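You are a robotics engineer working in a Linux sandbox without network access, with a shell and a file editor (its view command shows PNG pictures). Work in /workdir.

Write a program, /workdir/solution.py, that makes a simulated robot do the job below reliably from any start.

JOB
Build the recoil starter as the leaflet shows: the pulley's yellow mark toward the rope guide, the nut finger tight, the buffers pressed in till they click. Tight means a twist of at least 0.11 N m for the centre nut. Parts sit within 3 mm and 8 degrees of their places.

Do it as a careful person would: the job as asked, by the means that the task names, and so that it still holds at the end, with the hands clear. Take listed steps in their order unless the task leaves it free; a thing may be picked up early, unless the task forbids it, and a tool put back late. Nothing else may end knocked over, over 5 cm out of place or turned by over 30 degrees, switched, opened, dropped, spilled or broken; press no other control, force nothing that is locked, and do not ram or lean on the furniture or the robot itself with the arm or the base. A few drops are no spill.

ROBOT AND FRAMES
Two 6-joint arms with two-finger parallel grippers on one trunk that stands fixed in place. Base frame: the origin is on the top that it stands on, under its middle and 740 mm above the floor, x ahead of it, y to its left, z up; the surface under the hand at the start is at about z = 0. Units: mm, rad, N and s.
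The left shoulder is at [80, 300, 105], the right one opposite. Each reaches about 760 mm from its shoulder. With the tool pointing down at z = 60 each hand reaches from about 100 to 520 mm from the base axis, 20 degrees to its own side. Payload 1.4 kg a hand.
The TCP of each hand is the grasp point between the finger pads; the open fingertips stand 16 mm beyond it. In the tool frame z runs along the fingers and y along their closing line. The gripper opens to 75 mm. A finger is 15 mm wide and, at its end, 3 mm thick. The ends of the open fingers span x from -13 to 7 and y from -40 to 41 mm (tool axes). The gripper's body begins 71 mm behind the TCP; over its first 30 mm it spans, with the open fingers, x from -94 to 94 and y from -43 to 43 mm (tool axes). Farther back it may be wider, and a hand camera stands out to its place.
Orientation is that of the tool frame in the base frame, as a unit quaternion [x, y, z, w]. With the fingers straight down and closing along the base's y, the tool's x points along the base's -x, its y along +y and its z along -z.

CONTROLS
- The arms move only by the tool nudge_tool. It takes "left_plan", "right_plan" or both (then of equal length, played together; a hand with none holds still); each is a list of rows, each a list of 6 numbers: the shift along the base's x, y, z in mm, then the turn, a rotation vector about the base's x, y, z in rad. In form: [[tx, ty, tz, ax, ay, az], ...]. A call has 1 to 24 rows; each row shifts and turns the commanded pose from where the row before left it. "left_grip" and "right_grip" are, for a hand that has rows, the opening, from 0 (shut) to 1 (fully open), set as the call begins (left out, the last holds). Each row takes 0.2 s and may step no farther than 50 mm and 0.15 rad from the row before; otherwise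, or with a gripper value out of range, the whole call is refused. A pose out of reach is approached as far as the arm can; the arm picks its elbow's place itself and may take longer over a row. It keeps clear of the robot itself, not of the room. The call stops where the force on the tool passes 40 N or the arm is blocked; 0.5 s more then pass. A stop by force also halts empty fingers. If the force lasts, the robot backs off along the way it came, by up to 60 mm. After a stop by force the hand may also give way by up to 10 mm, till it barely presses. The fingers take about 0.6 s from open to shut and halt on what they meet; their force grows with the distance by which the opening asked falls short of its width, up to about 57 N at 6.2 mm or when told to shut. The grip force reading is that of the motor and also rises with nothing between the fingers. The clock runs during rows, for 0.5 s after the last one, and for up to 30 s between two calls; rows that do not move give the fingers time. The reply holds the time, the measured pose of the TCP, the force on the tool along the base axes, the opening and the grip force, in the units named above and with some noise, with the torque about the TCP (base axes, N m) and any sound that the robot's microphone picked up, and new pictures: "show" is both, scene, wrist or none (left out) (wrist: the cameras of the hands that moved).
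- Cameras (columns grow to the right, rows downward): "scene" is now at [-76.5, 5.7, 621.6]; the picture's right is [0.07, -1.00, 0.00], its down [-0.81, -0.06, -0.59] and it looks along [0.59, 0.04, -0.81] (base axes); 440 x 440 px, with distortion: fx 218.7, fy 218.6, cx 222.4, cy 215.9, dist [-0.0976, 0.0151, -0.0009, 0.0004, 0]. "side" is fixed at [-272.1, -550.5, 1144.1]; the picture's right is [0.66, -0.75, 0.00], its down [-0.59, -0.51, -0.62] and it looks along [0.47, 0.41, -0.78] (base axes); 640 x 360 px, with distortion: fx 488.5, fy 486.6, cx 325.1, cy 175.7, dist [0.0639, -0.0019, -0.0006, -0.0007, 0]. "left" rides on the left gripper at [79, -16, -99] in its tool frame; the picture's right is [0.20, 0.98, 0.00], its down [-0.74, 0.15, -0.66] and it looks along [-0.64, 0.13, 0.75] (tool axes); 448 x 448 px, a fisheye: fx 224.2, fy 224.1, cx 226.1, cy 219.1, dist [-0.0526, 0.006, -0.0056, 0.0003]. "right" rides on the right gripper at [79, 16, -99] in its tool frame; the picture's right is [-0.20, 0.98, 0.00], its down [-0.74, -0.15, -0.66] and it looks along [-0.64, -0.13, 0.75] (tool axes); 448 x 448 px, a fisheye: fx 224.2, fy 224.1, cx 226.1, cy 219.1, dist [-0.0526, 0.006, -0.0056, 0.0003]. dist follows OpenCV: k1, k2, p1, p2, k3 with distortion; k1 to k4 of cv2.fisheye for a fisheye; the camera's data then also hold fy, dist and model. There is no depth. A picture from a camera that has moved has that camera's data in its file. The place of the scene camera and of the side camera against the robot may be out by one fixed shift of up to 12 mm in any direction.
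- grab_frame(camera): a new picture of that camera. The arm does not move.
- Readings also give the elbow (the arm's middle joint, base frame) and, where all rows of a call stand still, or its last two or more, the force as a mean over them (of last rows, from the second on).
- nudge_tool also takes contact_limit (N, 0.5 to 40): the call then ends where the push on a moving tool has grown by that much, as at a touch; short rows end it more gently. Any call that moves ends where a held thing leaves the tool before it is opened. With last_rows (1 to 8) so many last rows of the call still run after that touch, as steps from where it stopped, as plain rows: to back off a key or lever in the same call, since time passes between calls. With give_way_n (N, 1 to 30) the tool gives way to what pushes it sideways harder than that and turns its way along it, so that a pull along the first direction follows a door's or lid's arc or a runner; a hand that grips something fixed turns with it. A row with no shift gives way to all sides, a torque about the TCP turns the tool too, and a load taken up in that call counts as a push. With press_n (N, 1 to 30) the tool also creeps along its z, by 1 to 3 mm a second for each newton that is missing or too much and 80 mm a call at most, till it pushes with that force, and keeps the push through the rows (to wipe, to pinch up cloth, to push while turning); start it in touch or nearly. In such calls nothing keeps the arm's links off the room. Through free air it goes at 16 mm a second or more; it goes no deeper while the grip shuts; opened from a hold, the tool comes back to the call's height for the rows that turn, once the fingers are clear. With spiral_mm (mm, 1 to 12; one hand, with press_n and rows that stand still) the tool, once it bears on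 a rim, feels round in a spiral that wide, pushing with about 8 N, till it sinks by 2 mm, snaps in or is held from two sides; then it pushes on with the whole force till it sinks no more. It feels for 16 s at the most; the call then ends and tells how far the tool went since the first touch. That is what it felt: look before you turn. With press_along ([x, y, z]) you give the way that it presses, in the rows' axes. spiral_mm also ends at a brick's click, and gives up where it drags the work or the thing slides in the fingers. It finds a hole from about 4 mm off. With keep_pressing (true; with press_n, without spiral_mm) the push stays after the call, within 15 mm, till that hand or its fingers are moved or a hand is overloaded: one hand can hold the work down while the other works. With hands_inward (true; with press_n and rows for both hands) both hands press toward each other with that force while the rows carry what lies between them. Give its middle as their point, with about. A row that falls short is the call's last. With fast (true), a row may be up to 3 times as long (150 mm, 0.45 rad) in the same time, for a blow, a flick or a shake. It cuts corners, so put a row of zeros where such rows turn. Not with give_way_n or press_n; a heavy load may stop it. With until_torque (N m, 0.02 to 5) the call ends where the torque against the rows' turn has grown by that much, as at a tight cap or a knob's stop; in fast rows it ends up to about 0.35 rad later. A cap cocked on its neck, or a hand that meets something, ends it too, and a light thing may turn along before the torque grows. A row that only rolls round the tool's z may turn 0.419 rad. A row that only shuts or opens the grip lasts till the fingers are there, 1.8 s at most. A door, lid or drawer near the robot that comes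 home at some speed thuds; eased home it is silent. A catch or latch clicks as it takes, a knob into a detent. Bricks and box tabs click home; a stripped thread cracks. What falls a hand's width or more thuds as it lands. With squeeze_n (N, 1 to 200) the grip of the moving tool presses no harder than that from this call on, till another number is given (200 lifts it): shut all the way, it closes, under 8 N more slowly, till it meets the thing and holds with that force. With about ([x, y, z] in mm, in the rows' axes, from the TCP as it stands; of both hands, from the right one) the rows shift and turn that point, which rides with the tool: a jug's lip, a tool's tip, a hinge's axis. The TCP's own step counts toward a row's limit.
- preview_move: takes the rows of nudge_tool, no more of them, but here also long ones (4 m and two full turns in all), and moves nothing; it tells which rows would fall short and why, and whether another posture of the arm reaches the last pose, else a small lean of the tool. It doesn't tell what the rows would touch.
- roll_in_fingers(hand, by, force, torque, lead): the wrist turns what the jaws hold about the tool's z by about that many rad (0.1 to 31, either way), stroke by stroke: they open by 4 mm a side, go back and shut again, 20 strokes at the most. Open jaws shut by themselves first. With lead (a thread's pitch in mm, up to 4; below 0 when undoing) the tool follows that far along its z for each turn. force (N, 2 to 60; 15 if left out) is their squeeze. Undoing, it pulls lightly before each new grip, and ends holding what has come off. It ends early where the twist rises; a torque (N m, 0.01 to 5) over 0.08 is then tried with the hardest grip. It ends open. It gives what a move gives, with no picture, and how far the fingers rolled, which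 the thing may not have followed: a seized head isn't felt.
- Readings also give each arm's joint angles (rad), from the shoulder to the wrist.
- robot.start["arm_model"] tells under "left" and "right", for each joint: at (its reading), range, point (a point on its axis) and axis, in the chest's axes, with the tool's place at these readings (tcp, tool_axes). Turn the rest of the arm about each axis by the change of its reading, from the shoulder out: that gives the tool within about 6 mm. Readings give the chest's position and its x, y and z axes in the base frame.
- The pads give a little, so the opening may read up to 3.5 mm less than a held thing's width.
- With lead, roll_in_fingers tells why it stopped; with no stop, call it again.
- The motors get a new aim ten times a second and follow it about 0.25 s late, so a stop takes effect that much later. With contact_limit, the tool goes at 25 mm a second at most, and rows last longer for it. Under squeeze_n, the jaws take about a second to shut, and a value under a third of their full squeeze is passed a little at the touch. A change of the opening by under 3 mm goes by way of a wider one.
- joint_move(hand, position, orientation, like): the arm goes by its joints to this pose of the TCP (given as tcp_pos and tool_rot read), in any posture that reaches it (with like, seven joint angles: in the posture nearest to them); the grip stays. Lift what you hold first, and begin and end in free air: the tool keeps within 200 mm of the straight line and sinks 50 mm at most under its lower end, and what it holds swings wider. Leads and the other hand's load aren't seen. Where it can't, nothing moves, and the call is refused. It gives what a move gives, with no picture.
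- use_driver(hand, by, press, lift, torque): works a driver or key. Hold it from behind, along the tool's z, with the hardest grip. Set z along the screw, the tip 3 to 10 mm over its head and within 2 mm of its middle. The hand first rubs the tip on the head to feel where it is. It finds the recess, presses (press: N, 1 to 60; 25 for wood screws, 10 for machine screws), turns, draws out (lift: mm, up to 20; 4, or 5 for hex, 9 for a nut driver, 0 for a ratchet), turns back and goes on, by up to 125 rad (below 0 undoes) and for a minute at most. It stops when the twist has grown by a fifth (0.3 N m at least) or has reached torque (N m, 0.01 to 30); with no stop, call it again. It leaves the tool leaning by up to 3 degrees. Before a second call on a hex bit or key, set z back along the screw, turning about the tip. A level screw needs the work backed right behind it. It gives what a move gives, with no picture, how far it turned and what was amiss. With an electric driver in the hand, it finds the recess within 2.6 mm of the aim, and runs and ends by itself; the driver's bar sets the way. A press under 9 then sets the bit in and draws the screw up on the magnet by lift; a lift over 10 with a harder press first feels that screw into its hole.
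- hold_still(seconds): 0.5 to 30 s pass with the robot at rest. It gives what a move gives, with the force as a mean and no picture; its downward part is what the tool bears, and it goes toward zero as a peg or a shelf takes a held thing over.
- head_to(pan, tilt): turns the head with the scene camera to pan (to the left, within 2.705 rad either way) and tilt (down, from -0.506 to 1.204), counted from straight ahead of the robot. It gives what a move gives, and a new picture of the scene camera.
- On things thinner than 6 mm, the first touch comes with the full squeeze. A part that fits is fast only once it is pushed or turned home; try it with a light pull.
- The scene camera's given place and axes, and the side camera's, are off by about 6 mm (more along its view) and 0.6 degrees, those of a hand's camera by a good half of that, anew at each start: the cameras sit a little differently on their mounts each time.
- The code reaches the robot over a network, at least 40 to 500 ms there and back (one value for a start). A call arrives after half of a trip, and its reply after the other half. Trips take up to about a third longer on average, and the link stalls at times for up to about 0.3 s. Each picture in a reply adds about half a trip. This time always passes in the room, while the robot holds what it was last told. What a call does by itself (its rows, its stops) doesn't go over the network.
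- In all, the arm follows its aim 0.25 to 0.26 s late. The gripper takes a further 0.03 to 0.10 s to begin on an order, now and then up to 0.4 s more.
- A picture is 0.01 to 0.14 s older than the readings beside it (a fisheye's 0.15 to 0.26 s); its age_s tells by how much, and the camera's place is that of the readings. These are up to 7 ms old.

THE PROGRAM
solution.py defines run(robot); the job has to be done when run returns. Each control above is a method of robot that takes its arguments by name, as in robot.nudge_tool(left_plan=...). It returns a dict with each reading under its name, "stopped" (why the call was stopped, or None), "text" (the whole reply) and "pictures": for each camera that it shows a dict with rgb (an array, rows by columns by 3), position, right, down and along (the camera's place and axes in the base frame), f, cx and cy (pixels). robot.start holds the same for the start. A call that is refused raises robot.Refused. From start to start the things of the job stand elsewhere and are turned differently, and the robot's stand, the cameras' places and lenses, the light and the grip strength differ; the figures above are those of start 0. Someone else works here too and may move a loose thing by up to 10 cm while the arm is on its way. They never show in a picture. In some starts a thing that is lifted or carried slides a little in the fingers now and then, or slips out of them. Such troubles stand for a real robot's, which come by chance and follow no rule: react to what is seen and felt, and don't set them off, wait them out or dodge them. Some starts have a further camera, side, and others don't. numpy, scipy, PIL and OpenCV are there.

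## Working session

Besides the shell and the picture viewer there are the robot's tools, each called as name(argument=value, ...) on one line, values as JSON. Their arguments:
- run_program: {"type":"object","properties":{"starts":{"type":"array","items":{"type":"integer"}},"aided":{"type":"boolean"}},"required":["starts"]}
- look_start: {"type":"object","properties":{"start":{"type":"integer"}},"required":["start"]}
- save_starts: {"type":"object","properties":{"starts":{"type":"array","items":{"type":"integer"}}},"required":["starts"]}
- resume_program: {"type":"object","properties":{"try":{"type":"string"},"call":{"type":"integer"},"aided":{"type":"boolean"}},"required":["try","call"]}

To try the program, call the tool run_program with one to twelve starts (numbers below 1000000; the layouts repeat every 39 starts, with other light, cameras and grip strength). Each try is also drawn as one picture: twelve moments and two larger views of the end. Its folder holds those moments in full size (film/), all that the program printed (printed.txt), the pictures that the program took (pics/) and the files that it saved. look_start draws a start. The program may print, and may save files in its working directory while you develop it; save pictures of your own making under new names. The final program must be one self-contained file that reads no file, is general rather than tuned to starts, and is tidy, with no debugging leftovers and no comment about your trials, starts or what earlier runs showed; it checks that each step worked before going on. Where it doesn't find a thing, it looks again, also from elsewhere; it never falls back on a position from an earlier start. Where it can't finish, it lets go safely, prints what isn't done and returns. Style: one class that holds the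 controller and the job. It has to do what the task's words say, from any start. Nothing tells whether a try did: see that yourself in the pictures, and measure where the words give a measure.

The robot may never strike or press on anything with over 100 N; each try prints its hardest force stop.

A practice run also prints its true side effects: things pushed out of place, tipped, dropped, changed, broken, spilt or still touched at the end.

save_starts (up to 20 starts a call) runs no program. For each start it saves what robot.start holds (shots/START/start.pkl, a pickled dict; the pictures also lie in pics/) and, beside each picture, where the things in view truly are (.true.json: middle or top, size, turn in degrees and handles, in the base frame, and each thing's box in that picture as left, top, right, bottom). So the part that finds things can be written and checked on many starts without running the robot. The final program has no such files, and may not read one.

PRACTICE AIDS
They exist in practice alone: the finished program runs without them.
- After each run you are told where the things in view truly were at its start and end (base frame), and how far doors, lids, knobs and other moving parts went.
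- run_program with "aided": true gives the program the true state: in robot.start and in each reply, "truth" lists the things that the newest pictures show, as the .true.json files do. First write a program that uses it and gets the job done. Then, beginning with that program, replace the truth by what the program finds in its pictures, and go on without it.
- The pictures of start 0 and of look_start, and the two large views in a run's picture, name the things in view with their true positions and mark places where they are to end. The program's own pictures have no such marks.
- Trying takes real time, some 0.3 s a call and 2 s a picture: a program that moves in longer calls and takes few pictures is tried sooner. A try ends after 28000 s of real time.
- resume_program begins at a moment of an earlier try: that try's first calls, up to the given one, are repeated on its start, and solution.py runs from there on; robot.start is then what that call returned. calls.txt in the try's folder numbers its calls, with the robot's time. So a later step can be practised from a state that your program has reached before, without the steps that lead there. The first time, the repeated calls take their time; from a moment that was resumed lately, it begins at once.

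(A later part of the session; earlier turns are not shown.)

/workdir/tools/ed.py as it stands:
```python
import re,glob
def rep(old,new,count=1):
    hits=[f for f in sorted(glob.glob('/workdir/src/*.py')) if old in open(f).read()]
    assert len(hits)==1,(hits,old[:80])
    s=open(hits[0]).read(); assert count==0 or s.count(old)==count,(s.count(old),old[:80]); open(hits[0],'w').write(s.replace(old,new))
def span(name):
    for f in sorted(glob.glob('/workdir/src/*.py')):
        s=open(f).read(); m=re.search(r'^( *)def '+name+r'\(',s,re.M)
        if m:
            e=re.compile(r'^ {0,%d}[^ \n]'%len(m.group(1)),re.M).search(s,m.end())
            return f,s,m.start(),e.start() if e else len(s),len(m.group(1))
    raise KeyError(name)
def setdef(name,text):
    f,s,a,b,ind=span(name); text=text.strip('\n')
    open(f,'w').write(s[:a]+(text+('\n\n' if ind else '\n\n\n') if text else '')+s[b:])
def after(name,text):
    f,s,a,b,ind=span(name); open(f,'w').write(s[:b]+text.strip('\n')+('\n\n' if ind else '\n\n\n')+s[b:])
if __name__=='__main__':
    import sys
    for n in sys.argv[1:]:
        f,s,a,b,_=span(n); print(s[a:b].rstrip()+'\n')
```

run_program(starts=[209,210,212,200,203,204,205,196,216,219,229,202], aided=true)

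```text
start 209: the program ran to its end; ended at 2405 s after 1125 calls; force stops 0; side effects: none; picture: runs/049_start209/film.png
truly, at the start (base frame, mm): spring cassette middle [224.0, 220.0, 6.0], turned 132.0 degrees; spring cover disc middle [229.0, 78.0, 19.0], turned -59.0 degrees; rope pulley middle [512.0, 219.0, 13.0], turned -173.0 degrees; pawl middle [151.0, -44.0, 4.0], turned 158.0 degrees; pawl middle [522.0, -68.0, 4.0], turned 150.0 degrees; friction bush middle [483.0, -357.0, 5.0], turned -39.0 degrees; pawl retainer middle [427.0, 97.0, 6.0], turned -115.0 degrees; rope guide middle [470.0, 17.0, 9.0], turned 92.0 degrees; air baffle middle [457.0, -227.0, 8.0], turned -86.0 degrees; centre nut middle [496.0, -129.0, 6.0], turned 174.0 degrees; corner buffer middle [496.0, -31.0, 11.0], turned 120.0 degrees; corner buffer middle [162.0, -97.0, 11.0], turned 45.0 degrees; corner buffer middle [342.0, -165.0, 11.0], turned -108.0 degrees; corner buffer middle [381.0, -415.0, 11.0], turned 83.0 degrees; starter parts board middle [275.0, -285.0, 12.0], turned -90.0 degrees; base gasket middle [450.0, -560.0, 19.0], turned -90.0 degrees
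truly, at the end (base frame, mm): spring cassette middle [340.0, -63.0, 28.0], turned -90.0 degrees; spring cover disc middle [340.0, -60.0, 34.0], turned -34.0 degrees; rope pulley middle [340.0, -60.0, 48.0], turned -92.0 degrees; pawl middle [335.0, -43.0, 58.0], turned 87.0 degrees; pawl middle [346.0, -76.0, 58.0], turned -91.0 degrees; pawl retainer middle [340.0, -61.0, 73.0], turned -145.0 degrees; rope guide middle [276.0, -60.0, 43.0], turned 90.0 degrees; air baffle middle [340.0, -60.0, 60.0], turned -89.0 degrees; centre nut middle [340.0, -60.0, 85.0], turned 90.0 degrees; corner buffer middle [392.0, -8.0, 56.0], turned -12.0 degrees; corner buffer middle [392.0, -112.0, 56.0], turned -129.0 degrees; corner buffer middle [288.0, -112.0, 56.0], turned -89.0 degrees; corner buffer middle [288.0, -8.0, 56.0], turned -20.0 degrees; cylinder barrel middle [255.0, -528.0, 30.0], turned -90.0 degrees; starter parts board middle [275.0, -285.0, 12.0], turned -90.0 degrees; new piston middle [250.0, -620.0, 18.0], turned -90.0 degrees

start 210: the program ran to its end; ended at 2628 s after 1287 calls; force stops 0; side effects: none; picture: runs/049_start210/film.png
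truly, at the start (base frame, mm): spring cassette middle [164.0, 457.0, 6.0], turned 17.0 degrees; spring cover disc middle [259.0, 325.0, 19.0], turned -109.0 degrees; rope pulley middle [416.0, 314.0, 13.0], turned -68.0 degrees; pawl middle [118.0, -27.0, 4.0], turned 67.0 degrees; pawl middle [341.0, -241.0, 4.0], turned 0.0 degrees; friction bush middle [182.0, -9.0, 5.0], turned 32.0 degrees; pawl retainer middle [440.0, 497.0, 6.0], turned 83.0 degrees; rope guide middle [447.0, 156.0, 9.0], turned 4.0 degrees; air baffle middle [434.0, -53.0, 8.0], turned 165.0 degrees; centre nut middle [355.0, 22.0, 6.0], turned 113.0 degrees; corner buffer middle [167.0, 91.0, 11.0], turned 126.0 degrees; corner buffer middle [177.0, 154.0, 11.0], turned 113.0 degrees; corner buffer middle [528.0, -173.0, 11.0], turned 159.0 degrees; corner buffer middle [238.0, 100.0, 11.0], turned -81.0 degrees; base gasket middle [450.0, -360.0, 19.0], turned -90.0 degrees; gasket board middle [450.0, -405.0, 9.0], turned -90.0 degrees
truly, at the end (base frame, mm): spring cover disc middle [340.0, 140.0, 34.0], turned -16.0 degrees; rope pulley middle [340.0, 140.0, 48.0], turned -89.0 degrees; pawl middle [333.0, 156.0, 58.0], turned 90.0 degrees; friction bush middle [340.0, 140.0, 62.0], turned 39.0 degrees; pawl retainer middle [340.0, 140.0, 73.0], turned -135.0 degrees; rope guide middle [276.0, 140.0, 43.0], turned -90.0 degrees; air baffle middle [339.0, 141.0, 60.0], turned 180.0 degrees; centre nut middle [340.0, 140.0, 85.0], turned -105.0 degrees; corner buffer middle [288.0, 88.0, 56.0], turned 99.0 degrees; corner buffer middle [392.0, 192.0, 56.0], turned -94.0 degrees; corner buffer middle [392.0, 88.0, 56.0], turned -169.0 degrees; corner buffer middle [288.0, 192.0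, 56.0], turned 125.0 degrees; new piston middle [250.0, -420.0, 18.0], turned -90.0 degrees; piston pin middle [245.0, -492.0, 16.0], turned -90.0 degrees; pin rest middle [245.0, -492.0, 6.0], turned -90.0 degrees; cylinder barrel middle [255.0, -328.0, 30.0], turned -90.0 degrees

start 212: the program ran to its end; ended at 1840 s after 1050 calls; force stops 0; side effects: none; picture: runs/049_start212/film.png
truly, at the start (base frame, mm): spring cassette middle [219.0, 187.0, 6.0], turned 174.0 degrees; spring cover disc middle [350.0, 199.0, 19.0], turned -80.0 degrees; rope pulley middle [366.0, 324.0, 13.0], turned 96.0 degrees; pawl middle [335.0, -193.0, 4.0], turned 19.0 degrees; pawl middle [132.0, -49.0, 4.0], turned 151.0 degrees; friction bush middle [219.0, -347.0, 5.0], turned 9.0 degrees; pawl retainer middle [119.0, 166.0, 6.0], turned 140.0 degrees; rope guide middle [244.0, 105.0, 9.0], turned 3.0 degrees; air baffle middle [386.0, -301.0, 8.0], turned 106.0 degrees; centre nut middle [458.0, -188.0, 6.0], turned 165.0 degrees; corner buffer middle [162.0, -58.0, 11.0], turned -92.0 degrees; corner buffer middle [286.0, -173.0, 18.0], turned -101.0 degrees; corner buffer middle [189.0, -130.0, 11.0], turned -88.0 degrees; corner buffer middle [91.0, 63.0, 11.0], turned -46.0 degrees; shim board middle [350.0, 199.0, 9.0], turned -80.0 degrees; starter parts board middle [225.0, -235.0, 12.0], turned -90.0 degrees
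truly, at the end (base frame, mm): spring cassette middle [290.0, -14.0, 28.0], turned -90.0 degrees; spring cover disc middle [290.0, -10.0, 34.0], turned 98.0 degrees; rope pulley middle [290.0, -10.0, 48.0], turned -93.0 degrees; pawl middle [285.0, 8.0, 58.0], turned 86.0 degrees; pawl middle [295.0, -26.0, 58.0], turned -89.0 degrees; friction bush middle [290.0, -10.0, 62.0], turned -173.0 degrees; pawl retainer middle [290.0, -10.0, 73.0], turned 106.0 degrees; rope guide middle [226.0, -10.0, 43.0], turned -90.0 degrees; air baffle middle [289.0, -11.0, 60.0], turned 180.0 degrees; centre nut middle [290.0, -10.0, 85.0], turned 122.0 degrees; corner buffer middle [342.0, 42.0, 56.0], turned 116.0 degrees; corner buffer middle [238.0, -62.0, 56.0], turned 52.0 degrees; corner buffer middle [342.0, -62.0, 56.0], turned 106.0 degrees; corner buffer middle [238.0, 42.0, 56.0], turned 27.0 degrees; cylinder barrel middle [205.0, -478.0, 30.0], turned -90.0 degrees; new piston middle [200.0, -570.0, 18.0], turned -90.0 degrees

start 200: the program ran to its end; ended at 2260 s after 1179 calls; force stops 0; side effects: none; picture: runs/049_start200/film.png
truly, at the start (base frame, mm): spring cassette middle [146.0, 133.0, 6.0], turned -23.0 degrees; spring cover disc middle [277.0, 97.0, 19.0], turned -90.0 degrees; rope pulley middle [390.0, 135.0, 13.0], turned -101.0 degrees; pawl middle [463.0, -152.0, 4.0], turned 61.0 degrees; pawl middle [443.0, -37.0, 4.0], turned -136.0 degrees; friction bush middle [210.0, -84.0, 5.0], turned -81.0 degrees; pawl retainer middle [144.0, -116.0, 6.0], turned -120.0 degrees; rope guide middle [437.0, 257.0, 9.0], turned 120.0 degrees; air baffle middle [442.0, -265.0, 8.0], turned -89.0 degrees; centre nut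 middle [166.0, -208.0, 6.0], turned -84.0 degrees; corner buffer middle [502.0, 60.0, 11.0], turned 83.0 degrees; corner buffer middle [198.0, 29.0, 11.0], turned 163.0 degrees; corner buffer middle [170.0, -12.0, 11.0], turned -89.0 degrees; corner buffer middle [28.0, -154.0, 11.0], turned 38.0 degrees; starter parts board middle [275.0, -285.0, 12.0], turned -90.0 degrees; shim board middle [277.0, 97.0, 9.0], turned -90.0 degrees
truly, at the end (base frame, mm): spring cassette middle [340.0, -64.0, 28.0], turned -90.0 degrees; spring cover disc middle [340.0, -60.0, 34.0], turned -105.0 degrees; rope pulley middle [340.0, -60.0, 48.0], turned -89.0 degrees; pawl middle [346.0, -76.0, 58.0], turned -87.0 degrees; pawl middle [334.0, -43.0, 58.0], turned 92.0 degrees; friction bush middle [340.0, -60.0, 62.0], turned 74.0 degrees; pawl retainer middle [340.0, -60.0, 73.0], turned 120.0 degrees; rope guide middle [276.0, -60.0, 43.0], turned -89.0 degrees; air baffle middle [340.0, -60.0, 60.0], turned -90.0 degrees; centre nut middle [340.0, -60.0, 85.0], turned 60.0 degrees; corner buffer middle [288.0, -8.0, 56.0], turned 50.0 degrees; corner buffer middle [288.0, -112.0, 56.0], turned -117.0 degrees; corner buffer middle [392.0, -8.0, 56.0], turned -46.0 degrees; corner buffer middle [392.0, -112.0, 56.0], turned 149.0 degrees; cylinder barrel middle [255.0, -528.0, 30.0], turned -90.0 degrees; starter parts board middle [275.0, -285.0, 12.0], turned -90.0 degrees

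start 203: the program ran to its end; ended at 1881 s after 1124 calls; force stops 0; side effects: none; picture: runs/049_start203/film.png
truly, at the start (base frame, mm): spring cassette middle [465.0, 283.0, 6.0], turned -158.0 degrees; spring cover disc middle [293.0, 204.0, 19.0], turned -62.0 degrees; rope pulley middle [395.0, 388.0, 13.0], turned 80.0 degrees; pawl middle [461.0, 78.0, 4.0], turned -119.0 degrees; pawl middle [372.0, -72.0, 4.0], turned -151.0 degrees; friction bush middle [160.0, 53.0, 5.0], turned -47.0 degrees; pawl retainer middle [49.0, 98.0, 6.0], turned -125.0 degrees; rope guide middle [183.0, 139.0, 9.0], turned 150.0 degrees; air baffle middle [426.0, -190.0, 8.0], turned -93.0 degrees; centre nut middle [425.0, -103.0, 6.0], turned 128.0 degrees; corner buffer middle [127.0, -20.0, 11.0], turned -163.0 degrees; corner buffer middle [177.0, 97.0, 11.0], turned -63.0 degrees; corner buffer middle [398.0, -306.0, 11.0], turned -6.0 degrees; corner buffer middle [155.0, -114.0, 11.0], turned 150.0 degrees; shim board middle [293.0, 204.0, 9.0], turned -62.0 degrees; base gasket middle [450.0, -460.0, 19.0], turned -90.0 degrees
truly, at the end (base frame, mm): spring cassette middle [340.0, 36.0, 28.0], turned -90.0 degrees; spring cover disc middle [340.0, 40.0, 34.0], turned -32.0 degrees; rope pulley middle [340.0, 40.0, 48.0], turned -90.0 degrees; pawl middle [347.0, 23.0, 58.0], turned -91.0 degrees; pawl middle [334.0, 57.0, 58.0], turned 89.0 degrees; friction bush middle [340.0, 40.0, 62.0], turned -45.0 degrees; pawl retainer middle [340.0, 40.0, 73.0], turned 86.0 degrees; rope guide middle [276.0, 40.0, 43.0], turned 91.0 degrees; air baffle middle [339.0, 40.0, 60.0], turned -90.0 degrees; centre nut middle [340.0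, 40.0, 85.0], turned 166.0 degrees; corner buffer middle [392.0, 92.0, 56.0], turned -8.0 degrees; corner buffer middle [288.0, 92.0, 56.0], turned 93.0 degrees; corner buffer middle [392.0, -12.0, 56.0], turned 11.0 degrees; corner buffer middle [288.0, -12.0, 56.0], turned -153.0 degrees; cylinder barrel middle [255.0, -428.0, 30.0], turned -90.0 degrees; new piston middle [250.0, -520.0, 18.0], turned -90.0 degrees

start 204: the program ran to its end; ended at 1876 s after 1089 calls; force stops 0; side effects: none; picture: runs/049_start204/film.png
truly, at the start (base frame, mm): spring cassette middle [82.0, -116.0, 6.0], turned 23.0 degrees; spring cover disc middle [357.0, 12.0, 19.0], turned -95.0 degrees; rope pulley middle [129.0, 152.0, 13.0], turned 115.0 degrees; pawl middle [360.0, -312.0, 4.0], turned -21.0 degrees; pawl middle [190.0, -272.0, 4.0], turned -43.0 degrees; friction bush middle [295.0, -277.0, 5.0], turned 68.0 degrees; pawl retainer middle [432.0, 194.0, 6.0], turned 136.0 degrees; rope guide middle [188.0, -47.0, 9.0], turned -156.0 degrees; air baffle middle [440.0, -425.0, 8.0], turned -102.0 degrees; centre nut middle [366.0, -391.0, 6.0], turned 100.0 degrees; corner buffer middle [487.0, -141.0, 11.0], turned -118.0 degrees; corner buffer middle [149.0, -162.0, 11.0], turned -61.0 degrees; corner buffer middle [100.0, -474.0, 11.0], turned -59.0 degrees; corner buffer middle [189.0, -164.0, 11.0], turned 13.0 degrees; starter parts board middle [275.0, -385.0, 12.0], turned -90.0 degrees; starter leaflet middle [638.0, -160.0, 133.0], turned -90.0 degrees
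truly, at the end (base frame, mm): spring cassette middle [340.0, -163.0, 28.0], turned -90.0 degrees; spring cover disc middle [340.0, -160.0, 34.0], turned 38.0 degrees; rope pulley middle [340.0, -160.0, 48.0], turned -91.0 degrees; pawl middle [346.0, -176.0, 58.0], turned -88.0 degrees; pawl middle [334.0, -144.0, 58.0], turned 92.0 degrees; friction bush middle [340.0, -160.0, 62.0], turned 64.0 degrees; pawl retainer middle [340.0, -160.0, 73.0], turned 53.0 degrees; rope guide middle [276.0, -160.0, 43.0], turned -91.0 degrees; air baffle middle [340.0, -160.0, 60.0], turned -90.0 degrees; centre nut middle [340.0, -160.0, 85.0], turned -172.0 degrees; corner buffer middle [288.0, -212.0, 56.0], turned -78.0 degrees; corner buffer middle [392.0, -108.0, 56.0], turned -45.0 degrees; corner buffer middle [392.0, -212.0, 56.0], turned 13.0 degrees; corner buffer middle [288.0, -108.0, 56.0], turned 66.0 degrees; starter parts board middle [275.0, -385.0, 12.0], turned -90.0 degrees; cylinder barrel middle [255.0, -628.0, 30.0], turned -90.0 degrees

start 205: the program ran to its end; ended at 2166 s after 1351 calls; force stops 0; side effects: none; picture: runs/049_start205/film.png
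truly, at the start (base frame, mm): spring cassette middle [405.0, 342.0, 6.0], turned 111.0 degrees; spring cover disc middle [198.0, 302.0, 19.0], turned -113.0 degrees; rope pulley middle [377.0, 446.0, 13.0], turned 97.0 degrees; pawl middle [148.0, 132.0, 4.0], turned 146.0 degrees; pawl middle [182.0, 52.0, 4.0], turned 178.0 degrees; friction bush middle [137.0, -30.0, 5.0], turned 73.0 degrees; pawl retainer middle [195.0, 458.0, 6.0], turned -25.0 degrees; rope guide middle [436.0, 247.0, 9.0], turned -8.0 degrees; air baffle middle [398.0, -117.0, 8.0], turned -82.0 degrees; centre nut middle [316.0, -131.0, 6.0], turned 111.0 degrees; corner buffer middle [62.0, -118.0, 11.0], turned -158.0 degrees; corner buffer middle [396.0, 251.0, 11.0], turned 162.0 degrees; corner buffer middle [455.0, 144.0, 11.0], turned 124.0 degrees; corner buffer middle [270.0, 39.0, 11.0], turned -135.0 degrees; base gasket middle [400.0, -360.0, 19.0], turned -90.0 degrees; gasket board middle [400.0, -405.0, 9.0], turned -90.0 degrees
truly, at the end (base frame, mm): spring cassette middle [290.0, 136.0, 28.0], turned -90.0 degrees; spring cover disc middle [290.0, 140.0, 34.0], turned -118.0 degrees; rope pulley middle [290.0, 140.0, 48.0], turned -93.0 degrees; pawl middle [284.0, 156.0, 58.0], turned 89.0 degrees; pawl middle [295.0, 123.0, 58.0], turned -90.0 degrees; friction bush middle [290.0, 140.0, 62.0], turned 114.0 degrees; pawl retainer middle [290.0, 140.0, 73.0], turned -37.0 degrees; rope guide middle [226.0, 140.0, 43.0], turned -89.0 degrees; air baffle middle [290.0, 140.0, 60.0], turned 0.0 degrees; centre nut middle [290.0, 140.0, 85.0], turned 92.0 degrees; corner buffer middle [342.0, 88.0, 56.0], turned 57.0 degrees; corner buffer middle [238.0, 192.0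, 56.0], turned 125.0 degrees; corner buffer middle [238.0, 88.0, 56.0], turned 104.0 degrees; corner buffer middle [342.0, 192.0, 56.0], turned 0.0 degrees; new piston middle [200.0, -420.0, 18.0], turned -90.0 degrees; piston pin middle [195.0, -492.0, 16.0], turned -90.0 degrees

start 196: the program ran to its end; ended at 2583 s after 1348 calls; force stops 0; side effects: none; picture: runs/049_start196/film.png
truly, at the start (base frame, mm): spring cassette middle [407.0, 71.0, 6.0], turned 119.0 degrees; spring cover disc middle [230.0, 34.0, 19.0], turned -83.0 degrees; rope pulley middle [546.0, 136.0, 13.0], turned -102.0 degrees; pawl middle [128.0, -213.0, 4.0], turned -83.0 degrees; pawl middle [136.0, -118.0, 4.0], turned 92.0 degrees; friction bush middle [369.0, -360.0, 7.0], turned -106.0 degrees; pawl retainer middle [336.0, 211.0, 6.0], turned -176.0 degrees; rope guide middle [254.0, 154.0, 9.0], turned 104.0 degrees; air baffle middle [437.0, -356.0, 8.0], turned 93.0 degrees; centre nut middle [459.0, -184.0, 6.0], turned -116.0 degrees; corner buffer middle [507.0, -191.0, 11.0], turned -135.0 degrees; corner buffer middle [460.0, -87.0, 11.0], turned -54.0 degrees; corner buffer middle [221.0, -236.0, 11.0], turned -9.0 degrees; corner buffer middle [116.0, -496.0, 11.0], turned 31.0 degrees; starter parts board middle [275.0, -385.0, 12.0], turned -90.0 degrees; starter leaflet middle [639.0, -150.0, 133.0], turned -88.0 degrees
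truly, at the end (base frame, mm): spring cassette middle [340.0, -164.0, 28.0], turned -91.0 degrees; spring cover disc middle [340.0, -159.0, 34.0], turned 36.0 degrees; rope pulley middle [340.0, -160.0, 48.0], turned -90.0 degrees; pawl middle [333.0, -143.0, 58.0], turned 89.0 degrees; pawl middle [345.0, -177.0, 58.0], turned -89.0 degrees; friction bush middle [340.0, -160.0, 62.0], turned 114.0 degrees; pawl retainer middle [341.0, -160.0, 73.0], turned -86.0 degrees; rope guide middle [276.0, -160.0, 43.0], turned 91.0 degrees; air baffle middle [340.0, -160.0, 60.0], turned 91.0 degrees; centre nut middle [340.0, -160.0, 85.0], turned 74.0 degrees; corner buffer middle [392.0, -108.0, 56.0], turned 90.0 degrees; corner buffer middle [288.0, -108.0, 56.0], turned 159.0 degrees; corner buffer middle [288.0, -212.0, 56.0], turned 17.0 degrees; corner buffer middle [392.0, -212.0, 56.0], turned 45.0 degrees; starter parts board middle [275.0, -385.0, 12.0], turned -90.0 degrees; cylinder barrel middle [255.0, -628.0, 30.0], turned -90.0 degrees

start 216: the program ran to its end; ended at 2061 s after 1124 calls; force stops 0; side effects: none; picture: runs/049_start216/film.png
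truly, at the start (base frame, mm): spring cassette middle [152.0, 185.0, 6.0], turned 92.0 degrees; spring cover disc middle [324.0, 146.0, 19.0], turned -87.0 degrees; rope pulley middle [331.0, 367.0, 13.0], turned 25.0 degrees; pawl middle [383.0, -269.0, 4.0], turned -81.0 degrees; pawl middle [134.0, 113.0, 4.0], turned 119.0 degrees; friction bush middle [359.0, -199.0, 5.0], turned 49.0 degrees; pawl retainer middle [152.0, 14.0, 6.0], turned -19.0 degrees; rope guide middle [432.0, -52.0, 9.0], turned 128.0 degrees; air baffle middle [513.0, -278.0, 8.0], turned -153.0 degrees; centre nut middle [207.0, -220.0, 7.0], turned -90.0 degrees; corner buffer middle [396.0, 118.0, 11.0], turned -103.0 degrees; corner buffer middle [483.0, -41.0, 11.0], turned -107.0 degrees; corner buffer middle [218.0, 23.0, 11.0], turned -48.0 degrees; corner buffer middle [93.0, -165.0, 11.0], turned 172.0 degrees; starter parts board middle [275.0, -235.0, 12.0], turned -90.0 degrees; shim board middle [324.0, 146.0, 9.0], turned -87.0 degrees
truly, at the end (base frame, mm): spring cassette middle [340.0, -13.0, 28.0], turned -91.0 degrees; spring cover disc middle [340.0, -10.0, 34.0], turned -57.0 degrees; rope pulley middle [340.0, -10.0, 48.0], turned -90.0 degrees; pawl middle [346.0, -26.0, 58.0], turned -87.0 degrees; pawl middle [333.0, 7.0, 58.0], turned 90.0 degrees; pawl retainer middle [340.0, -10.0, 73.0], turned -65.0 degrees; rope guide middle [276.0, -10.0, 43.0], turned -90.0 degrees; air baffle middle [340.0, -10.0, 60.0], turned -90.0 degrees; centre nut middle [340.0, -10.0, 85.0], turned -73.0 degrees; corner buffer middle [288.0, 42.0, 56.0], turned -111.0 degrees; corner buffer middle [288.0, -62.0, 56.0], turned 122.0 degrees; corner buffer middle [392.0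, 42.0, 56.0], turned 177.0 degrees; corner buffer middle [392.0, -62.0, 56.0], turned 27.0 degrees; cylinder barrel middle [255.0, -478.0, 30.0], turned -90.0 degrees; new piston middle [250.0, -570.0, 18.0], turned -90.0 degrees; cylinder head middle [345.0, -565.0, 11.0], turned -90.0 degrees

start 219: the program ran to its end; ended at 1916 s after 1145 calls; force stops 0; side effects: none; picture: runs/049_start219/film.png
truly, at the start (base frame, mm): spring cassette middle [468.0, 40.0, 6.0], turned -8.0 degrees; spring cover disc middle [318.0, 122.0, 19.0], turned -93.0 degrees; rope pulley middle [453.0, 255.0, 13.0], turned -122.0 degrees; pawl middle [483.0, -21.0, 4.0], turned -74.0 degrees; pawl middle [148.0, -300.0, 4.0], turned -84.0 degrees; friction bush middle [442.0, -59.0, 5.0], turned 156.0 degrees; pawl retainer middle [125.0, 105.0, 6.0], turned 171.0 degrees; rope guide middle [200.0, 72.0, 9.0], turned -122.0 degrees; air baffle middle [431.0, -266.0, 8.0], turned -90.0 degrees; centre nut middle [409.0, -172.0, 6.0], turned 169.0 degrees; corner buffer middle [183.0, -228.0, 11.0], turned -145.0 degrees; corner buffer middle [554.0, -261.0, 11.0], turned -106.0 degrees; corner buffer middle [134.0, -243.0, 11.0], turned -56.0 degrees; corner buffer middle [380.0, -439.0, 11.0], turned 175.0 degrees; starter parts board middle [275.0, -285.0, 12.0], turned -90.0 degrees; shim board middle [318.0, 122.0, 9.0], turned -93.0 degrees
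truly, at the end (base frame, mm): spring cassette middle [340.0, -64.0, 28.0], turned -90.0 degrees; spring cover disc middle [340.0, -60.0, 34.0], turned -135.0 degrees; rope pulley middle [340.0, -60.0, 48.0], turned -90.0 degrees; pawl middle [335.0, -44.0, 58.0], turned 92.0 degrees; pawl middle [346.0, -76.0, 58.0], turned -86.0 degrees; friction bush middle [340.0, -60.0, 62.0], turned 118.0 degrees; pawl retainer middle [340.0, -60.0, 73.0], turned 114.0 degrees; rope guide middle [276.0, -60.0, 43.0], turned -91.0 degrees; air baffle middle [340.0, -61.0, 60.0], turned -90.0 degrees; centre nut middle [340.0, -60.0, 85.0], turned 91.0 degrees; corner buffer middle [288.0, -8.0, 56.0], turned 32.0 degrees; corner buffer middle [288.0, -112.0, 56.0], turned 152.0 degrees; corner buffer middle [392.0, -8.0, 56.0], turned -12.0 degrees; corner buffer middle [392.0, -112.0, 56.0], turned 35.0 degrees; cylinder barrel middle [255.0, -528.0, 30.0], turned -90.0 degrees; starter parts board middle [275.0, -285.0, 12.0], turned -90.0 degrees

start 229: the program ran to its end; ended at 4091 s after 2638 calls; force stops 0; side effects: none; picture: runs/049_start229/film.png
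truly, at the start (base frame, mm): spring cassette middle [176.0, 207.0, 6.0], turned 113.0 degrees; spring cover disc middle [119.0, 7.0, 19.0], turned -114.0 degrees; rope pulley middle [330.0, 116.0, 13.0], turned 97.0 degrees; pawl middle [406.0, -49.0, 4.0], turned -8.0 degrees; pawl middle [96.0, -65.0, 4.0], turned -100.0 degrees; friction bush middle [282.0, -439.0, 5.0], turned -176.0 degrees; pawl retainer middle [407.0, -12.0, 6.0], turned 41.0 degrees; rope guide middle [432.0, -118.0, 9.0], turned -37.0 degrees; air baffle middle [404.0, -320.0, 8.0], turned -79.0 degrees; centre nut middle [201.0, -100.0, 6.0], turned -75.0 degrees; corner buffer middle [186.0, -224.0, 11.0], turned -153.0 degrees; corner buffer middle [204.0, 7.0, 11.0], turned -5.0 degrees; corner buffer middle [401.0, -190.0, 11.0], turned -108.0 degrees; corner buffer middle [129.0, -298.0, 11.0], turned 88.0 degrees; starter parts board middle [225.0, -335.0, 12.0], turned -90.0 degrees; starter leaflet middle [597.0, -136.0, 133.0], turned -90.0 degrees
truly, at the end (base frame, mm): spring cassette middle [290.0, -113.0, 28.0], turned -89.0 degrees; spring cover disc middle [290.0, -110.0, 34.0], turned -26.0 degrees; rope pulley middle [290.0, -110.0, 48.0], turned -90.0 degrees; pawl middle [295.0, -126.0, 58.0], turned -83.0 degrees; pawl middle [284.0, -94.0, 58.0], turned 91.0 degrees; friction bush middle [290.0, -110.0, 62.0], turned 12.0 degrees; pawl retainer middle [318.0, -66.0, 43.0], turned 143.0 degrees; rope guide middle [432.0, -118.0, 9.0], turned -37.0 degrees; air baffle middle [305.0, 140.0, 8.0], turned 3.0 degrees; centre nut middle [201.0, -100.0, 6.0], turned -75.0 degrees; corner buffer middle [186.0, -224.0, 11.0], turned -153.0 degrees; corner buffer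 middle [204.0, 7.0, 11.0], turned -5.0 degrees; corner buffer middle [401.0, -190.0, 11.0], turned -108.0 degrees; corner buffer middle [129.0, -298.0, 11.0], turned 88.0 degrees; starter parts board middle [225.0, -335.0, 12.0], turned -90.0 degrees; cylinder barrel middle [205.0, -578.0, 30.0], turned -90.0 degrees
Not finished: no retainer is to be found. Still to be fitted: retainer, nut, guide, baffle, buffer.

start 202: the program ran to its end; ended at 2060 s after 1104 calls; force stops 0; side effects: none; picture: runs/049_start202/film.png
truly, at the start (base frame, mm): spring cassette middle [225.0, 172.0, 6.0], turned -132.0 degrees; spring cover disc middle [315.0, -7.0, 19.0], turned -76.0 degrees; rope pulley middle [340.0, 155.0, 13.0], turned 34.0 degrees; pawl middle [154.0, -194.0, 4.0], turned 69.0 degrees; pawl middle [119.0, -462.0, 4.0], turned 54.0 degrees; friction bush middle [135.0, -317.0, 5.0], turned -140.0 degrees; pawl retainer middle [444.0, 28.0, 6.0], turned 36.0 degrees; rope guide middle [377.0, -352.0, 9.0], turned 40.0 degrees; air baffle middle [465.0, -476.0, 8.0], turned 72.0 degrees; centre nut middle [343.0, -432.0, 6.0], turned -171.0 degrees; corner buffer middle [476.0, -103.0, 11.0], turned -4.0 degrees; corner buffer middle [381.0, -259.0, 11.0], turned 156.0 degrees; corner buffer middle [168.0, -59.0, 11.0], turned 29.0 degrees; corner buffer middle [479.0, -177.0, 11.0], turned 8.0 degrees; starter parts board middle [229.0, -383.0, 12.0], turned -83.0 degrees; starter leaflet middle [633.0, -119.0, 133.0], turned -87.0 degrees
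truly, at the end (base frame, mm): spring cassette middle [340.0, -164.0, 28.0], turned -89.0 degrees; spring cover disc middle [340.0, -160.0, 34.0], turned 107.0 degrees; rope pulley middle [340.0, -160.0, 48.0], turned -90.0 degrees; pawl middle [334.0, -144.0, 58.0], turned 93.0 degrees; pawl middle [346.0, -177.0, 58.0], turned -88.0 degrees; friction bush middle [340.0, -160.0, 62.0], turned 151.0 degrees; pawl retainer middle [340.0, -160.0, 73.0], turned -114.0 degrees; rope guide middle [276.0, -160.0, 43.0], turned 89.0 degrees; air baffle middle [340.0, -160.0, 60.0], turned -180.0 degrees; centre nut middle [340.0, -160.0, 85.0], turned -46.0 degrees; corner buffer middle [288.0, -212.0, 56.0], turned 36.0 degrees; corner buffer middle [392.0, -212.0, 56.0], turned 165.0 degrees; corner buffer middle [392.0, -108.0, 56.0], turned 57.0 degrees; corner buffer middle [288.0, -108.0, 56.0], turned -126.0 degrees; starter parts board middle [229.0, -383.0, 12.0], turned -83.0 degrees; cylinder barrel middle [255.0, -628.0, 30.0], turned -90.0 degrees
```

```bash
cd /workdir; ./sm 49 | cut -c1-900
```

```text
196: cas@153:s dis@215:s pul@279:s paw@336:Xbl<396 missed pawl>lslls bus@677:s ret@746:s nut@794:s............<925 nut does not go into its pla>sW gui@1078:s baf@1124:s buf@1174:ssss END c1348 p160 left=2  cpu 380.00
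200: cas@156:s dis@217:s pul@281:s paw@337:lsls bus@524:s ret@588:s nut@638:sW gui@766:s<777 guide has slipped>s baf@860:s buf@913:sss<1005 buffer has slipped>sss END c1179 p155 left=2  cpu 413.65
202: cas@152:s dis@208:s pul@269:s paw@323:lsls bus@521:Xs ret@633:s. nut@690:sW gui@810:s. baf@864:s buf@912:ssss... END c1104 p133 left=2  cpu 288.41
203: cas@151:s dis@204:s pul@252:s paw@305:lsls......... bus@560:s ret@620:s... nut@694:sW gui@816:s... baf@886:s buf@941:ssss END c1124 p137 left=2  cpu 303.29
204: cas@147:s dis@208:s pul@268:s paw@327:ls..lss bus@546:s ret@610:s nut@659:s...W gui@797:s baf@844:s. buf@904:ssss END c1089 p139 left=2  cpu 258.38
205: cas@148:s dis@204:s pul@255:s paw@309:lsls............<553 pawl does not go into its pl>ss bus@729:s ret@795:s nut@849:s..W gui@982:s..... baf@1071:s buf@1124:ssss.. END c1351 p160 left=2  cpu 345.58
209: cas@150:s<154 cassette gone>s dis@257:s pul@318:s paw@377:lsls bus@565:s ret@636:s nut@686:sW gui@837:s. baf@901:s buf@948:s.sss END c1125 p142 left=2  cpu 352.50
210: cas@146:s dis@203:s pul@255:s paw@317:lslss bus@553:s ret@621:s. nut@675:sW gui@795:s baf@848:s buf@898:s<909 buffer has slipped>XXXXs<1007 hand's way>XXsssss END c1287 p167 left=2  cpu 323.08
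212: cas@150:s dis@202:s pul@261:s paw@317:lsls bus@505:s ret@573:s nut@620:sW gui@744:s. baf@801:s buf@854:ss.ss END c1050 p131 left=2  cpu 303.46
216: cas@147:s dis@201:s pul@260:s paw@311:lsls bus@511:s ret@580:s nut@642:bsW gui@826:s.. baf@892:s buf@938:ssss END c1124 p138 left=2  cpu 307.84
219: cas@147:s dis@207:s pul@263:s paw@320:Xblslss bus@580:s ret@650:s nut@701:sW gui@845:s.. baf@913:s buf@961:ssss END c1145 p137 left=2  cpu 327.50
229: cas@152:s dis@209:s pul@267:s paw@324:XXlsls............<598 pawl does not go into its pl>s bus@701:s ret@769:s<780 retainer has slipped> baf@991:b<1367 no retainer is to be found>b<1973 no retainer is to be found>b<2634 no retainer is to be found> END c2638 p498 left=10  cpu 548.97
```

```bash
cd /workdir && W=170 ./lg 49 229 765 | grep -v " pulley " | head -30; ./py tools/at.py 49 229 780 860 318 -66 43
```

```text
[c766] located retainer 0.62 [389.63 -11.4 5.98] tilt 0.97 [([407,-12,6],41,0)]
[c766] misfit retainer [116.33 97.85 -67.32 -0.41 0.88 -2.61]
[c769] plan retainer 3.30 [('r',0,'b',2,[0,0,-98],33),('r',1,'s',2,[0,0,99],33)]
[c773] hover 0.58 149 [ 0.53 -0.22 -0.11 0.15 0.04 -0.1 ]
[c777] gripped 20.60 31.90 [-0.7 -0.4 -0.13 0.15 0.25 0.5 ]
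[c780] TROUBLE the retainer has slipped
[c782] CK cpu 222
[c795] astray retainer 0.13 [ 296.04 -109.79 61.23] 33.84
[c807] astray retainer 0.34 [ 415.63 -366.12 22.7 ] 113.65
[c819] astray retainer 0.31 [ 415.05 -368. 19.4 ] 112.88
[c819] hint retainer [161.33 204.75 0. ] 21
[c831] hint retainer [ 411.17 -257.34 1.22] 25
[c842] hint retainer [ 59.12 -377.22 0. ] 27
[c884] hint retainer [ 437.13 -355.35 3.22] 5
[c893] hint retainer [ 419.16 -267.35 2.95] 8
[c901] hint retainer [ 337.16 -283.32 2.87] 9
[c946] hint retainer [ 357.16 -271.32 1.71] 5
[c957] hint retainer [ 415.16 -265.34 1.82] 9
[c966] hint retainer [ 433.13 -351.35 2.85] 11
[c988] located baffle 0.68 [ 387.27 -319.94 7.83] tilt 0.11 [([403,-320,8],-79,0)]
[c991] plan baffle 3.20 [('r',0,'b',61,[0,0,81],16.1),('r',4,'b',61,[0,0,96],16.1)]
[c997] hover 0.65 365 [-0.12 0.58 0.05 0.04 -0.13 0.14]
[c1002] gripped 4.20 34.10 [ 0.05 0.35 -0.88 -0.18 -0.01 -0.27]
[c1010] lower 0.01 [ 0.57 -0.47 0.48 -0.27 0.15 -0.09] [-0.8,0.5,0] None
[c1011] lower -2.00 [ 0.28 -0.28 0.28 -0.27 0.15 -0.09] [-0.4,0.7,1.5] None
[c1012] lower -8.72 [ 0.39 -0.17 -0.23 0.07 0.1 -0.09] [-0.7,2.4,3.9] None
[c1072] astray retainer 0.12 [220.28 182.07 18.37] 116.49
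[c1085] astray retainer 0.25 [224.05 132.66 19.4 ] 112.19
[c1085] hint retainer [227.33 196.72 0. ] 10
[c1094] hint retainer [313.3 116.69 1.89] 12
```

View /workdir/v/a.png

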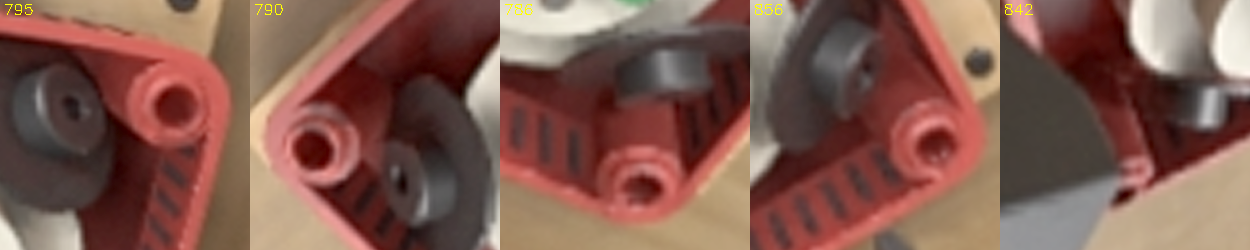

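```bash
cd /workdir && ./py tools/ed.py seek seek_astray take_stock astray locate search views_of
```

```text
    def seek(self, kind, places, views, screens, wanted):
        """The things of a kind that the pictures show at likely places. Uncertain ones are kept as hints."""
        finds = []
        for spot, yaw, answer in [place for place in places if self.credible(kind, place[0] + Z, wanted)][:KIND[kind].count + 4]:
            chosen = best_views(views, kind, spot + 6 * Z, screens)
            found = chosen and match(kind, spot, yaw, chosen, screens, self.floors(kind), kind == wanted)
            DEBUG('   cand', kind, spot, found and found.score)
            if not found or found.score < GOOD_FIT:
                self.hints.append(SimpleNamespace(kind=kind, spot=spot, score=answer + (found.score if found else 0.1)))
            elif self.credible(kind, middle_of(kind, found.pose), wanted):
                finds.append(SimpleNamespace(kind=kind, pose=found.pose, score=found.score, merit=found.merit, fresh=True))
        return finds

    def seek_astray(self, kind, near, span, views, screens):
        """The part, if the pictures show it leaning or hanging near that point."""
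        found = len(views) > 1 and not BODY[kind].shiny and astray(kind, near, span, views, screens, self.room(None, self.loose(kind)))
        DEBUG('  astray', kind, *([found.score, middle_of(kind, found.pose), tilt_of(found.pose) / DEG] if found else []))
        if not found or found.score < 1.45 * GOOD_FIT or not self.credible(kind, middle_of(kind, found.pose), kind):
            return []
        return [SimpleNamespace(kind=kind, pose=found.pose, score=0.8 * found.score, merit=0.8 * found.merit, fresh=True)]

    def take_stock(self, views, wanted=None, near=None, span=20.0):
        """Checks the loose things against new pictures, and seeks in them the wanted kind and what is missing."""
        points = carry(self.housing, grid(*WORK_AREA, CELL))
        behind = carry(inverse(self.screens()[-1][1]), points)
        free = (abs(behind[..., 0]) > 225) | (behind[..., 2] > 4)
        for kinds in (FLAT_THINGS, [kind for kind in KIND if kind not in FLAT_THINGS]):
            loose = [t for t in self.things if t.kind in kinds and not t.fitted]
            screens = self.screens(kinds is not FLAT_THINGS)
            if kinds is not FLAT_THINGS:
                points[..., 2] = ground(points, self.floors())
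            finds = [find for t in loose if t.pose is not None for find in self.recheck(t, views, screens, wanted)]
            sought = [kind for kind in kinds if kind == wanted
                      or sum(f.kind == kind and f.score > GOOD_FIT for f in finds) < sum(t.kind == kind for t in loose)]
            rgb = mosaic(views, points + 7 * Z, screens) if sought else None
            for kind in sought:
                places = [(points[cell], yaw + heading(self.housing[:, 0]), answer)
                          for cell, yaw, answer in likely_places(kind, rgb, free)]
                if kind == wanted and near is not None and BODY[kind].radius < 20 and not self.in_housing(shift(*near)):
                    places = [(np.r_[near[:2], ground(near, self.floors())], 0.0, 0.0)] + [
                        place for place in places if apart(place[0], near) > 2.5]
                finds += self.seek(kind, places, views, screens, wanted)
            if wanted in kinds and near is not None and not any(
                    f.kind == wanted and f.fresh and f.score > 1.4 * GOOD_FIT and apart(middle_of(wanted, f.pose), near) < span + 25 for f in finds):
                finds += self.seek_astray(wanted, near, span, views, screens)
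            self.assign(loose, finds)
        for thing in (t for t in self.loose("cassette") if t.fresh):
            chosen = best_views(views, thing.kind, top_of(thing.kind, thing.pose), screens)
            thing.pose = by_its_mark(thing.kind, thing.pose, chosen, screens)

def astray(kind, centre, span, views, others, room):
    """The best fit of a thing that leans or hangs anyhow within a span of the centre, or None."""
    body, chance = BODY[kind], np.random.default_rng(0)
    half = span + body.radius
    low, cell = centre * [1, 1, 0] - [half, half, 0], max(1.5, half / 36)
    points = np.array([grid(low, centre + half, cell, z) for z in np.arange(0, STUD_TOP + 10, cell)])
    filled = hull(kind, points, views, others, room)
    seeds = points[filled > 0.6]
    if not len(seeds):
        return None
    filled = ndimage.gaussian_filter(filled, 0.7) - ndimage.uniform_filter(filled, int(2 * body.radius / cell))
    inner = body.low + body.cell * chance.choice(np.argwhere(body.voxels)[:, ::-1], 60) - body.middle

    def coverage(axes, middles):
        cells = (inner @ axes.transpose(0, 2, 1) + middles[:, None] - low) / cell
        return ndimage.map_coordinates(filled.T, cells.transpose(2, 0, 1), order=1).mean(1)

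    axes = Rotation.random(20000, chance).as_matrix()
    middles = chance.choice(seeds, len(axes)) - (axes @ chance.choice(inner, len(axes))[..., None])[..., 0]
    best = np.argsort(-coverage(axes, middles))[:80]
    axes, middles = axes[best], middles[best]
    for size in np.geomspace(0.25, 0.02, 150):
        tried = (Rotation.from_rotvec(chance.normal(0, size, middles.shape)).as_matrix() @ axes,
                 middles + chance.normal(0, 0.5 * size * body.radius, middles.shape))
        better = coverage(*tried) > coverage(axes, middles)
        axes[better], middles[better] = tried[0][better], tried[1][better]
    best = np.argsort(-coverage(axes, middles))[:24]
    poses = [shift(*middle) @ turn(angles) @ shift(*-body.middle)
             for middle, angles in zip(middles[best], Rotation.from_matrix(axes[best]).as_rotvec())]
    fits = [fit(body, pose, views, spread(5, 5, 5, 12, 12, 12), (9, 7, 5, 4, 3, 2, 1.5), others) for pose in poses]
    borne = [f for f in fits if -4 < distances(room, carry(f.pose, body.edges[:, 0])).min() < 4]
    return max(borne, key=lambda f: f.merit, default=None)

    def locate(self, kind):
        """A loose part of that kind, just now seen from close by; the one last handled, if it can be found."""
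        near, self.clue, searches = self.clue, None, 0
        for attempt in range(12):
            known = sorted(self.loose(kind), key=lambda t: (not self.in_housing(t.pose), -t.score))
            if near is None and known:
                near = middle_of(kind, known[0].pose)
            if near is not None:
                thing, near = self.inspect(kind, near, 45 + 0.5 * BODY[kind].radius + 10 * (attempt % 3)), None
                if thing:
                    DEBUG('located', kind, thing.score, middle_of(kind, thing.pose), 'tilt', tilt_of(thing.pose) / DEG, TRUE(self, kind))
                    return thing
            elif searches < 4:
                if searches == 2:
                    self.suspects.clear()
                self.search(kind, searches)
                searches += 1
        raise Lost(f"no {kind} is to be found")

    def search(self, kind, attempt):
        """Looks over the whole bench again for a part; at the second attempt, also under the baffle."""
        self.follow_hints(kind)
        if attempt == 1 and kind != "baffle" and self.loose("baffle") and not self.loose(kind):
            self.clue = spot = middle_of("baffle", self.loose("baffle")[0].pose)
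            with contextlib.suppress(NoWay):
                self.transfer(self.locate("baffle"), [])
            self.take_stock(self.views_of(spot, 90), kind)
        for hand in sorted(self.hands, key=lambda hand: hand != self.working):
            if not self.loose(kind):
                views = self.views_of(carry(self.housing, FLOOR * Z), 130, [attempt % 3 - 1], [hand])
                self.take_stock(views + self.survey(hand, views, 7, 120 + 50 * (attempt % 2)), kind)
                self.follow_hints(kind)

    def views_of(self, point, distance, rolls=ROLLS[0], hands=None):
        """Close pictures of a point from several sides, taken with the handiest arm that gets there."""
        views = []
        for hand in sorted(hands or self.hands, key=lambda hand: abs(apart(point, arm_base(hand)) - 250) - 40 * (hand == self.working)):
            for roll in sorted(() if views else rolls, key=lambda roll: abs(roll - posture_of(hand, self.tool(hand))[5])):
                for more, pitch in itertools.product((0, 30, 70), (0.1, 0.4, -0.3, -0.6)):
                    pose = self.viewpoint(hand, point, distance + more, pitch, 0, roll)
                    if clearances(self.room(hand), hand_balls(FULL_GAP), pose).min() > 14 and self.try_travel(hand, pose):
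                        views.append(self.look(hand))
                        break
        return [self.place_view(view) for view in views]
```

```bash
cd /workdir && cat tools/rv.py; ./py tools/ed.py hull match refit settled floors; grep -n '"retainer"' src/*.py | cut -c1-260
```

```text
from dev import *
from PIL import Image
def rdir(run,start): return '/workdir/runs/%03d_start%d'%(run,start)
def views(run,start,lo=0,hi=10**9):
    d=rdir(run,start); out=[]; f=open(d+'/views.pkl','rb')
    files=sorted([p for p in glob.glob(d+'/pics/*.png') if '_left' in p or '_right' in p],key=lambda p:int(os.path.basename(p).split('_')[0]))
    while True:
        try: out.append(SimpleNamespace(**pickle.load(f)))
        except EOFError: break
    files=files[len(files)-len(out):]; out=[v for v in out if lo<=v.call<=hi]
    for v in out:
        v.rgb=np.array(Image.open(files[v.n]).convert('RGB')); del v.png
        v.blockers=[(FINGER[s],v.tool@shift(y=s*v.gap/2)) for s in(-1,1)]
    return out
def state(run,start,call=None):
    fs=sorted(glob.glob(rdir(run,start)+'/ck_*'),key=lambda p:int(p.split('ck_')[1].split('_')[0]))
    if call is not None: fs=[p for p in fs if int(p.split('ck_')[1].split('_')[0])<=call] or fs[:1]
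    from fake import Fake
    b=StarterBuilder(Fake(start%39)); vars(b).update(pickle.load(open(fs[-1],'rb'))['state'])
    for h in HANDS: b.robot.r[h+'_tcp_pos']=b.command[h][:3,3]+b.bias[h]; b.robot.r[h+'_tool_rot']=Rotation.from_matrix(b.command[h][:3,:3]).as_quat()
    for t in b.things: vars(t).setdefault("merit",0)
    b.hands=b.hands or list(HANDS); vars(b).setdefault("laid",{}); vars(b).setdefault("suspects",[]); b.handled=b.handled or set(KIND); b.robot.r["text"]=""; b.reply=b.robot.r; return b
def hull(kind, points, views, others, room):
    """From 0 to 1, how well each free point of a stack of grids has the thing's colour in all the views that show it."""
    likes = np.array([[coloured_as(kind, rgb) * seen for rgb, seen in (colours_at(view, layer) for layer in points)] for view in views])
    likely, filled = likes.sum(0) > 0.8, np.zeros(points.shape[:3])
    likely[likely] = np.concatenate([distances(room, some).min(0) > 0 for some in np.array_split(points[likely], 40)])
    shown = np.array([visible(view, points[likely], [pair for pair in others if pair[0] is not SHAFT]) for view in views])
    filled[likely] = ((likes[:, likely] * shown).sum(0) / np.maximum(shown.sum(0), 1.6)) ** 2
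    return filled

def match(kind, spot, yaw, views, others, floors, thoroughly):
    """The pose that fits the views best, among all the ways in which the thing can lie (or lean) at the spot."""
    body = BODY[kind]
    level, loose = spread(8, 8, 2, 0.6, 0.6, 20), spread(3, 3, 3, 9, 9, 9)
    scale = views[0].focal[0] / np.linalg.norm(views[0].pose[:3, 3] - spot)
    reach = np.array([3, 2.2, 1.6, 1.2]) * max(1.2, scale * (1.2 + body.radius / 30))

    def likeliest(starts, prior, count):
        return sorted((fit(body, pose, views[:2], prior, reach, others) for pose in starts), key=lambda f: -f.merit)[:count]

    def refined(pose, prior, trust):
        found = fit(body, pose, views, prior, (3, 2, 2, 1.5) if prior is level else (4, 3, 3, 2, 2, 1.5, 1.5), others)
        corners = carry(found.pose, body.corners)
        trust *= ramp(max((corners[:, 2] - ground(corners, floors)).min(), -corners[:, 2].min()), 10, 3)
        toppled = kind == "guide" and tilt_of(found.pose) > 30 * DEG
        found.score, found.merit = trust * found.score, trust * found.merit * (1 - 0.2 * toppled)
        return found

    rough = likeliest([resting(kind, rest, angle, spot) for rest in KIND[kind].rests
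                       for angle in ([yaw] if body.radius > 70 else headings(kind, rest, KIND[kind].step))], level, 4)
    fits = [refined(f.pose, level, 1.0) for f in rough] + [refined(f.pose, loose, 0.9) for f in rough[:3] if len(views) > 1]
    if thoroughly and body.radius < 20 and len(views) > 1 and scale > 1 and 0.15 < max(f.score for f in fits) < 0.55:
        chance = np.random.default_rng(0)
        leaning = [resting(kind, turn(angles), 0, spot + chance.normal(0, (3, 3, 1)))
                   for angles in Rotation.random(200, chance).as_rotvec()]
        fits += [refined(f.pose, loose, 0.82) for f in likeliest(leaning, spread(5, 5, 3, 14, 14, 14), 10)]
    return max(fits, key=lambda f: f.merit)

def refit(kind, pose, views, others, thoroughly):
    """The best fit of a thing near the pose in which it is expected."""
    fits = [fit(BODY[kind], pose, views, spread(3, 3, 1.5, 1, 1, 5), others=others)]
    for angle in (0, -15, 15, -30, 30)[:thoroughly * (5 if KIND[kind].order == 1 else 1)]:
        fits.append(fit(BODY[kind], pose @ turn(angle * DEG * Z), views, spread(3, 3, 3, 4, 4, 12), (9, 6, 4, 3, 2, 1.5), others))
    fits[0].merit *= 1.06
    return max(fits, key=lambda f: f.merit)

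def settled(kind, pose, floors):
    """The pose without the small lean and the gap under it that are errors of sight."""
    ups = np.vstack([(rest @ symmetries(kind))[:, 2, :3] for rest in KIND[kind].rests]) @ pose[:3, :3].T
    lean = np.cross(ups[ups[:, 2].argmax()], Z)
    if np.linalg.norm(lean) * BODY[kind].radius < 2.4:
        middle = shift(*middle_of(kind, pose))
        pose = middle @ turn(lean) @ inverse(middle) @ pose
    corners = carry(pose, BODY[kind].corners)
    gap = corners[:, 2].min() - ground(corners, floors).max()
    return shift(z=-gap * (abs(gap) < 3)) @ pose

    def floors(self, kind=None):
        """The flat things on which a thing of that kind may lie."""
        return [(BULK["housing"][:2], self.housing)] + [
            (FLOORS[t.kind], t.pose) for t in self.things
            if t.kind in FLOORS and kind not in FLAT_THINGS and t.pose is not None and (t.fitted or t.kind in FLAT_THINGS)]

src/c_parts.py:42:    "retainer": solid("black", [shell(circle(24), 0, 2), shell(circle(10.5), 2, 11),
src/c_parts.py:82:    "retainer": kind_of(entry=22),
src/c_parts.py:90:TWINS = {"bush", "guide"}, {"cassette", "retainer"}
src/c_parts.py:100:    "retainer": [shift(z=NUT_SEAT - 11)],
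src/e_room.py:26:    "retainer": [drum(24, 0, 2), drum(10.5, 0, 11)],
src/e_room.py:37:          "retainer": BULK["retainer"][:1]}
src/g_grasps.py:39:    "retainer": grasps((0, 0, 8.5), 21, 4.5, ALL_SLANTS),
src/p_job.py:153:            if kind in ("pawl", "bush") and not self.fitted("retainer"):
```

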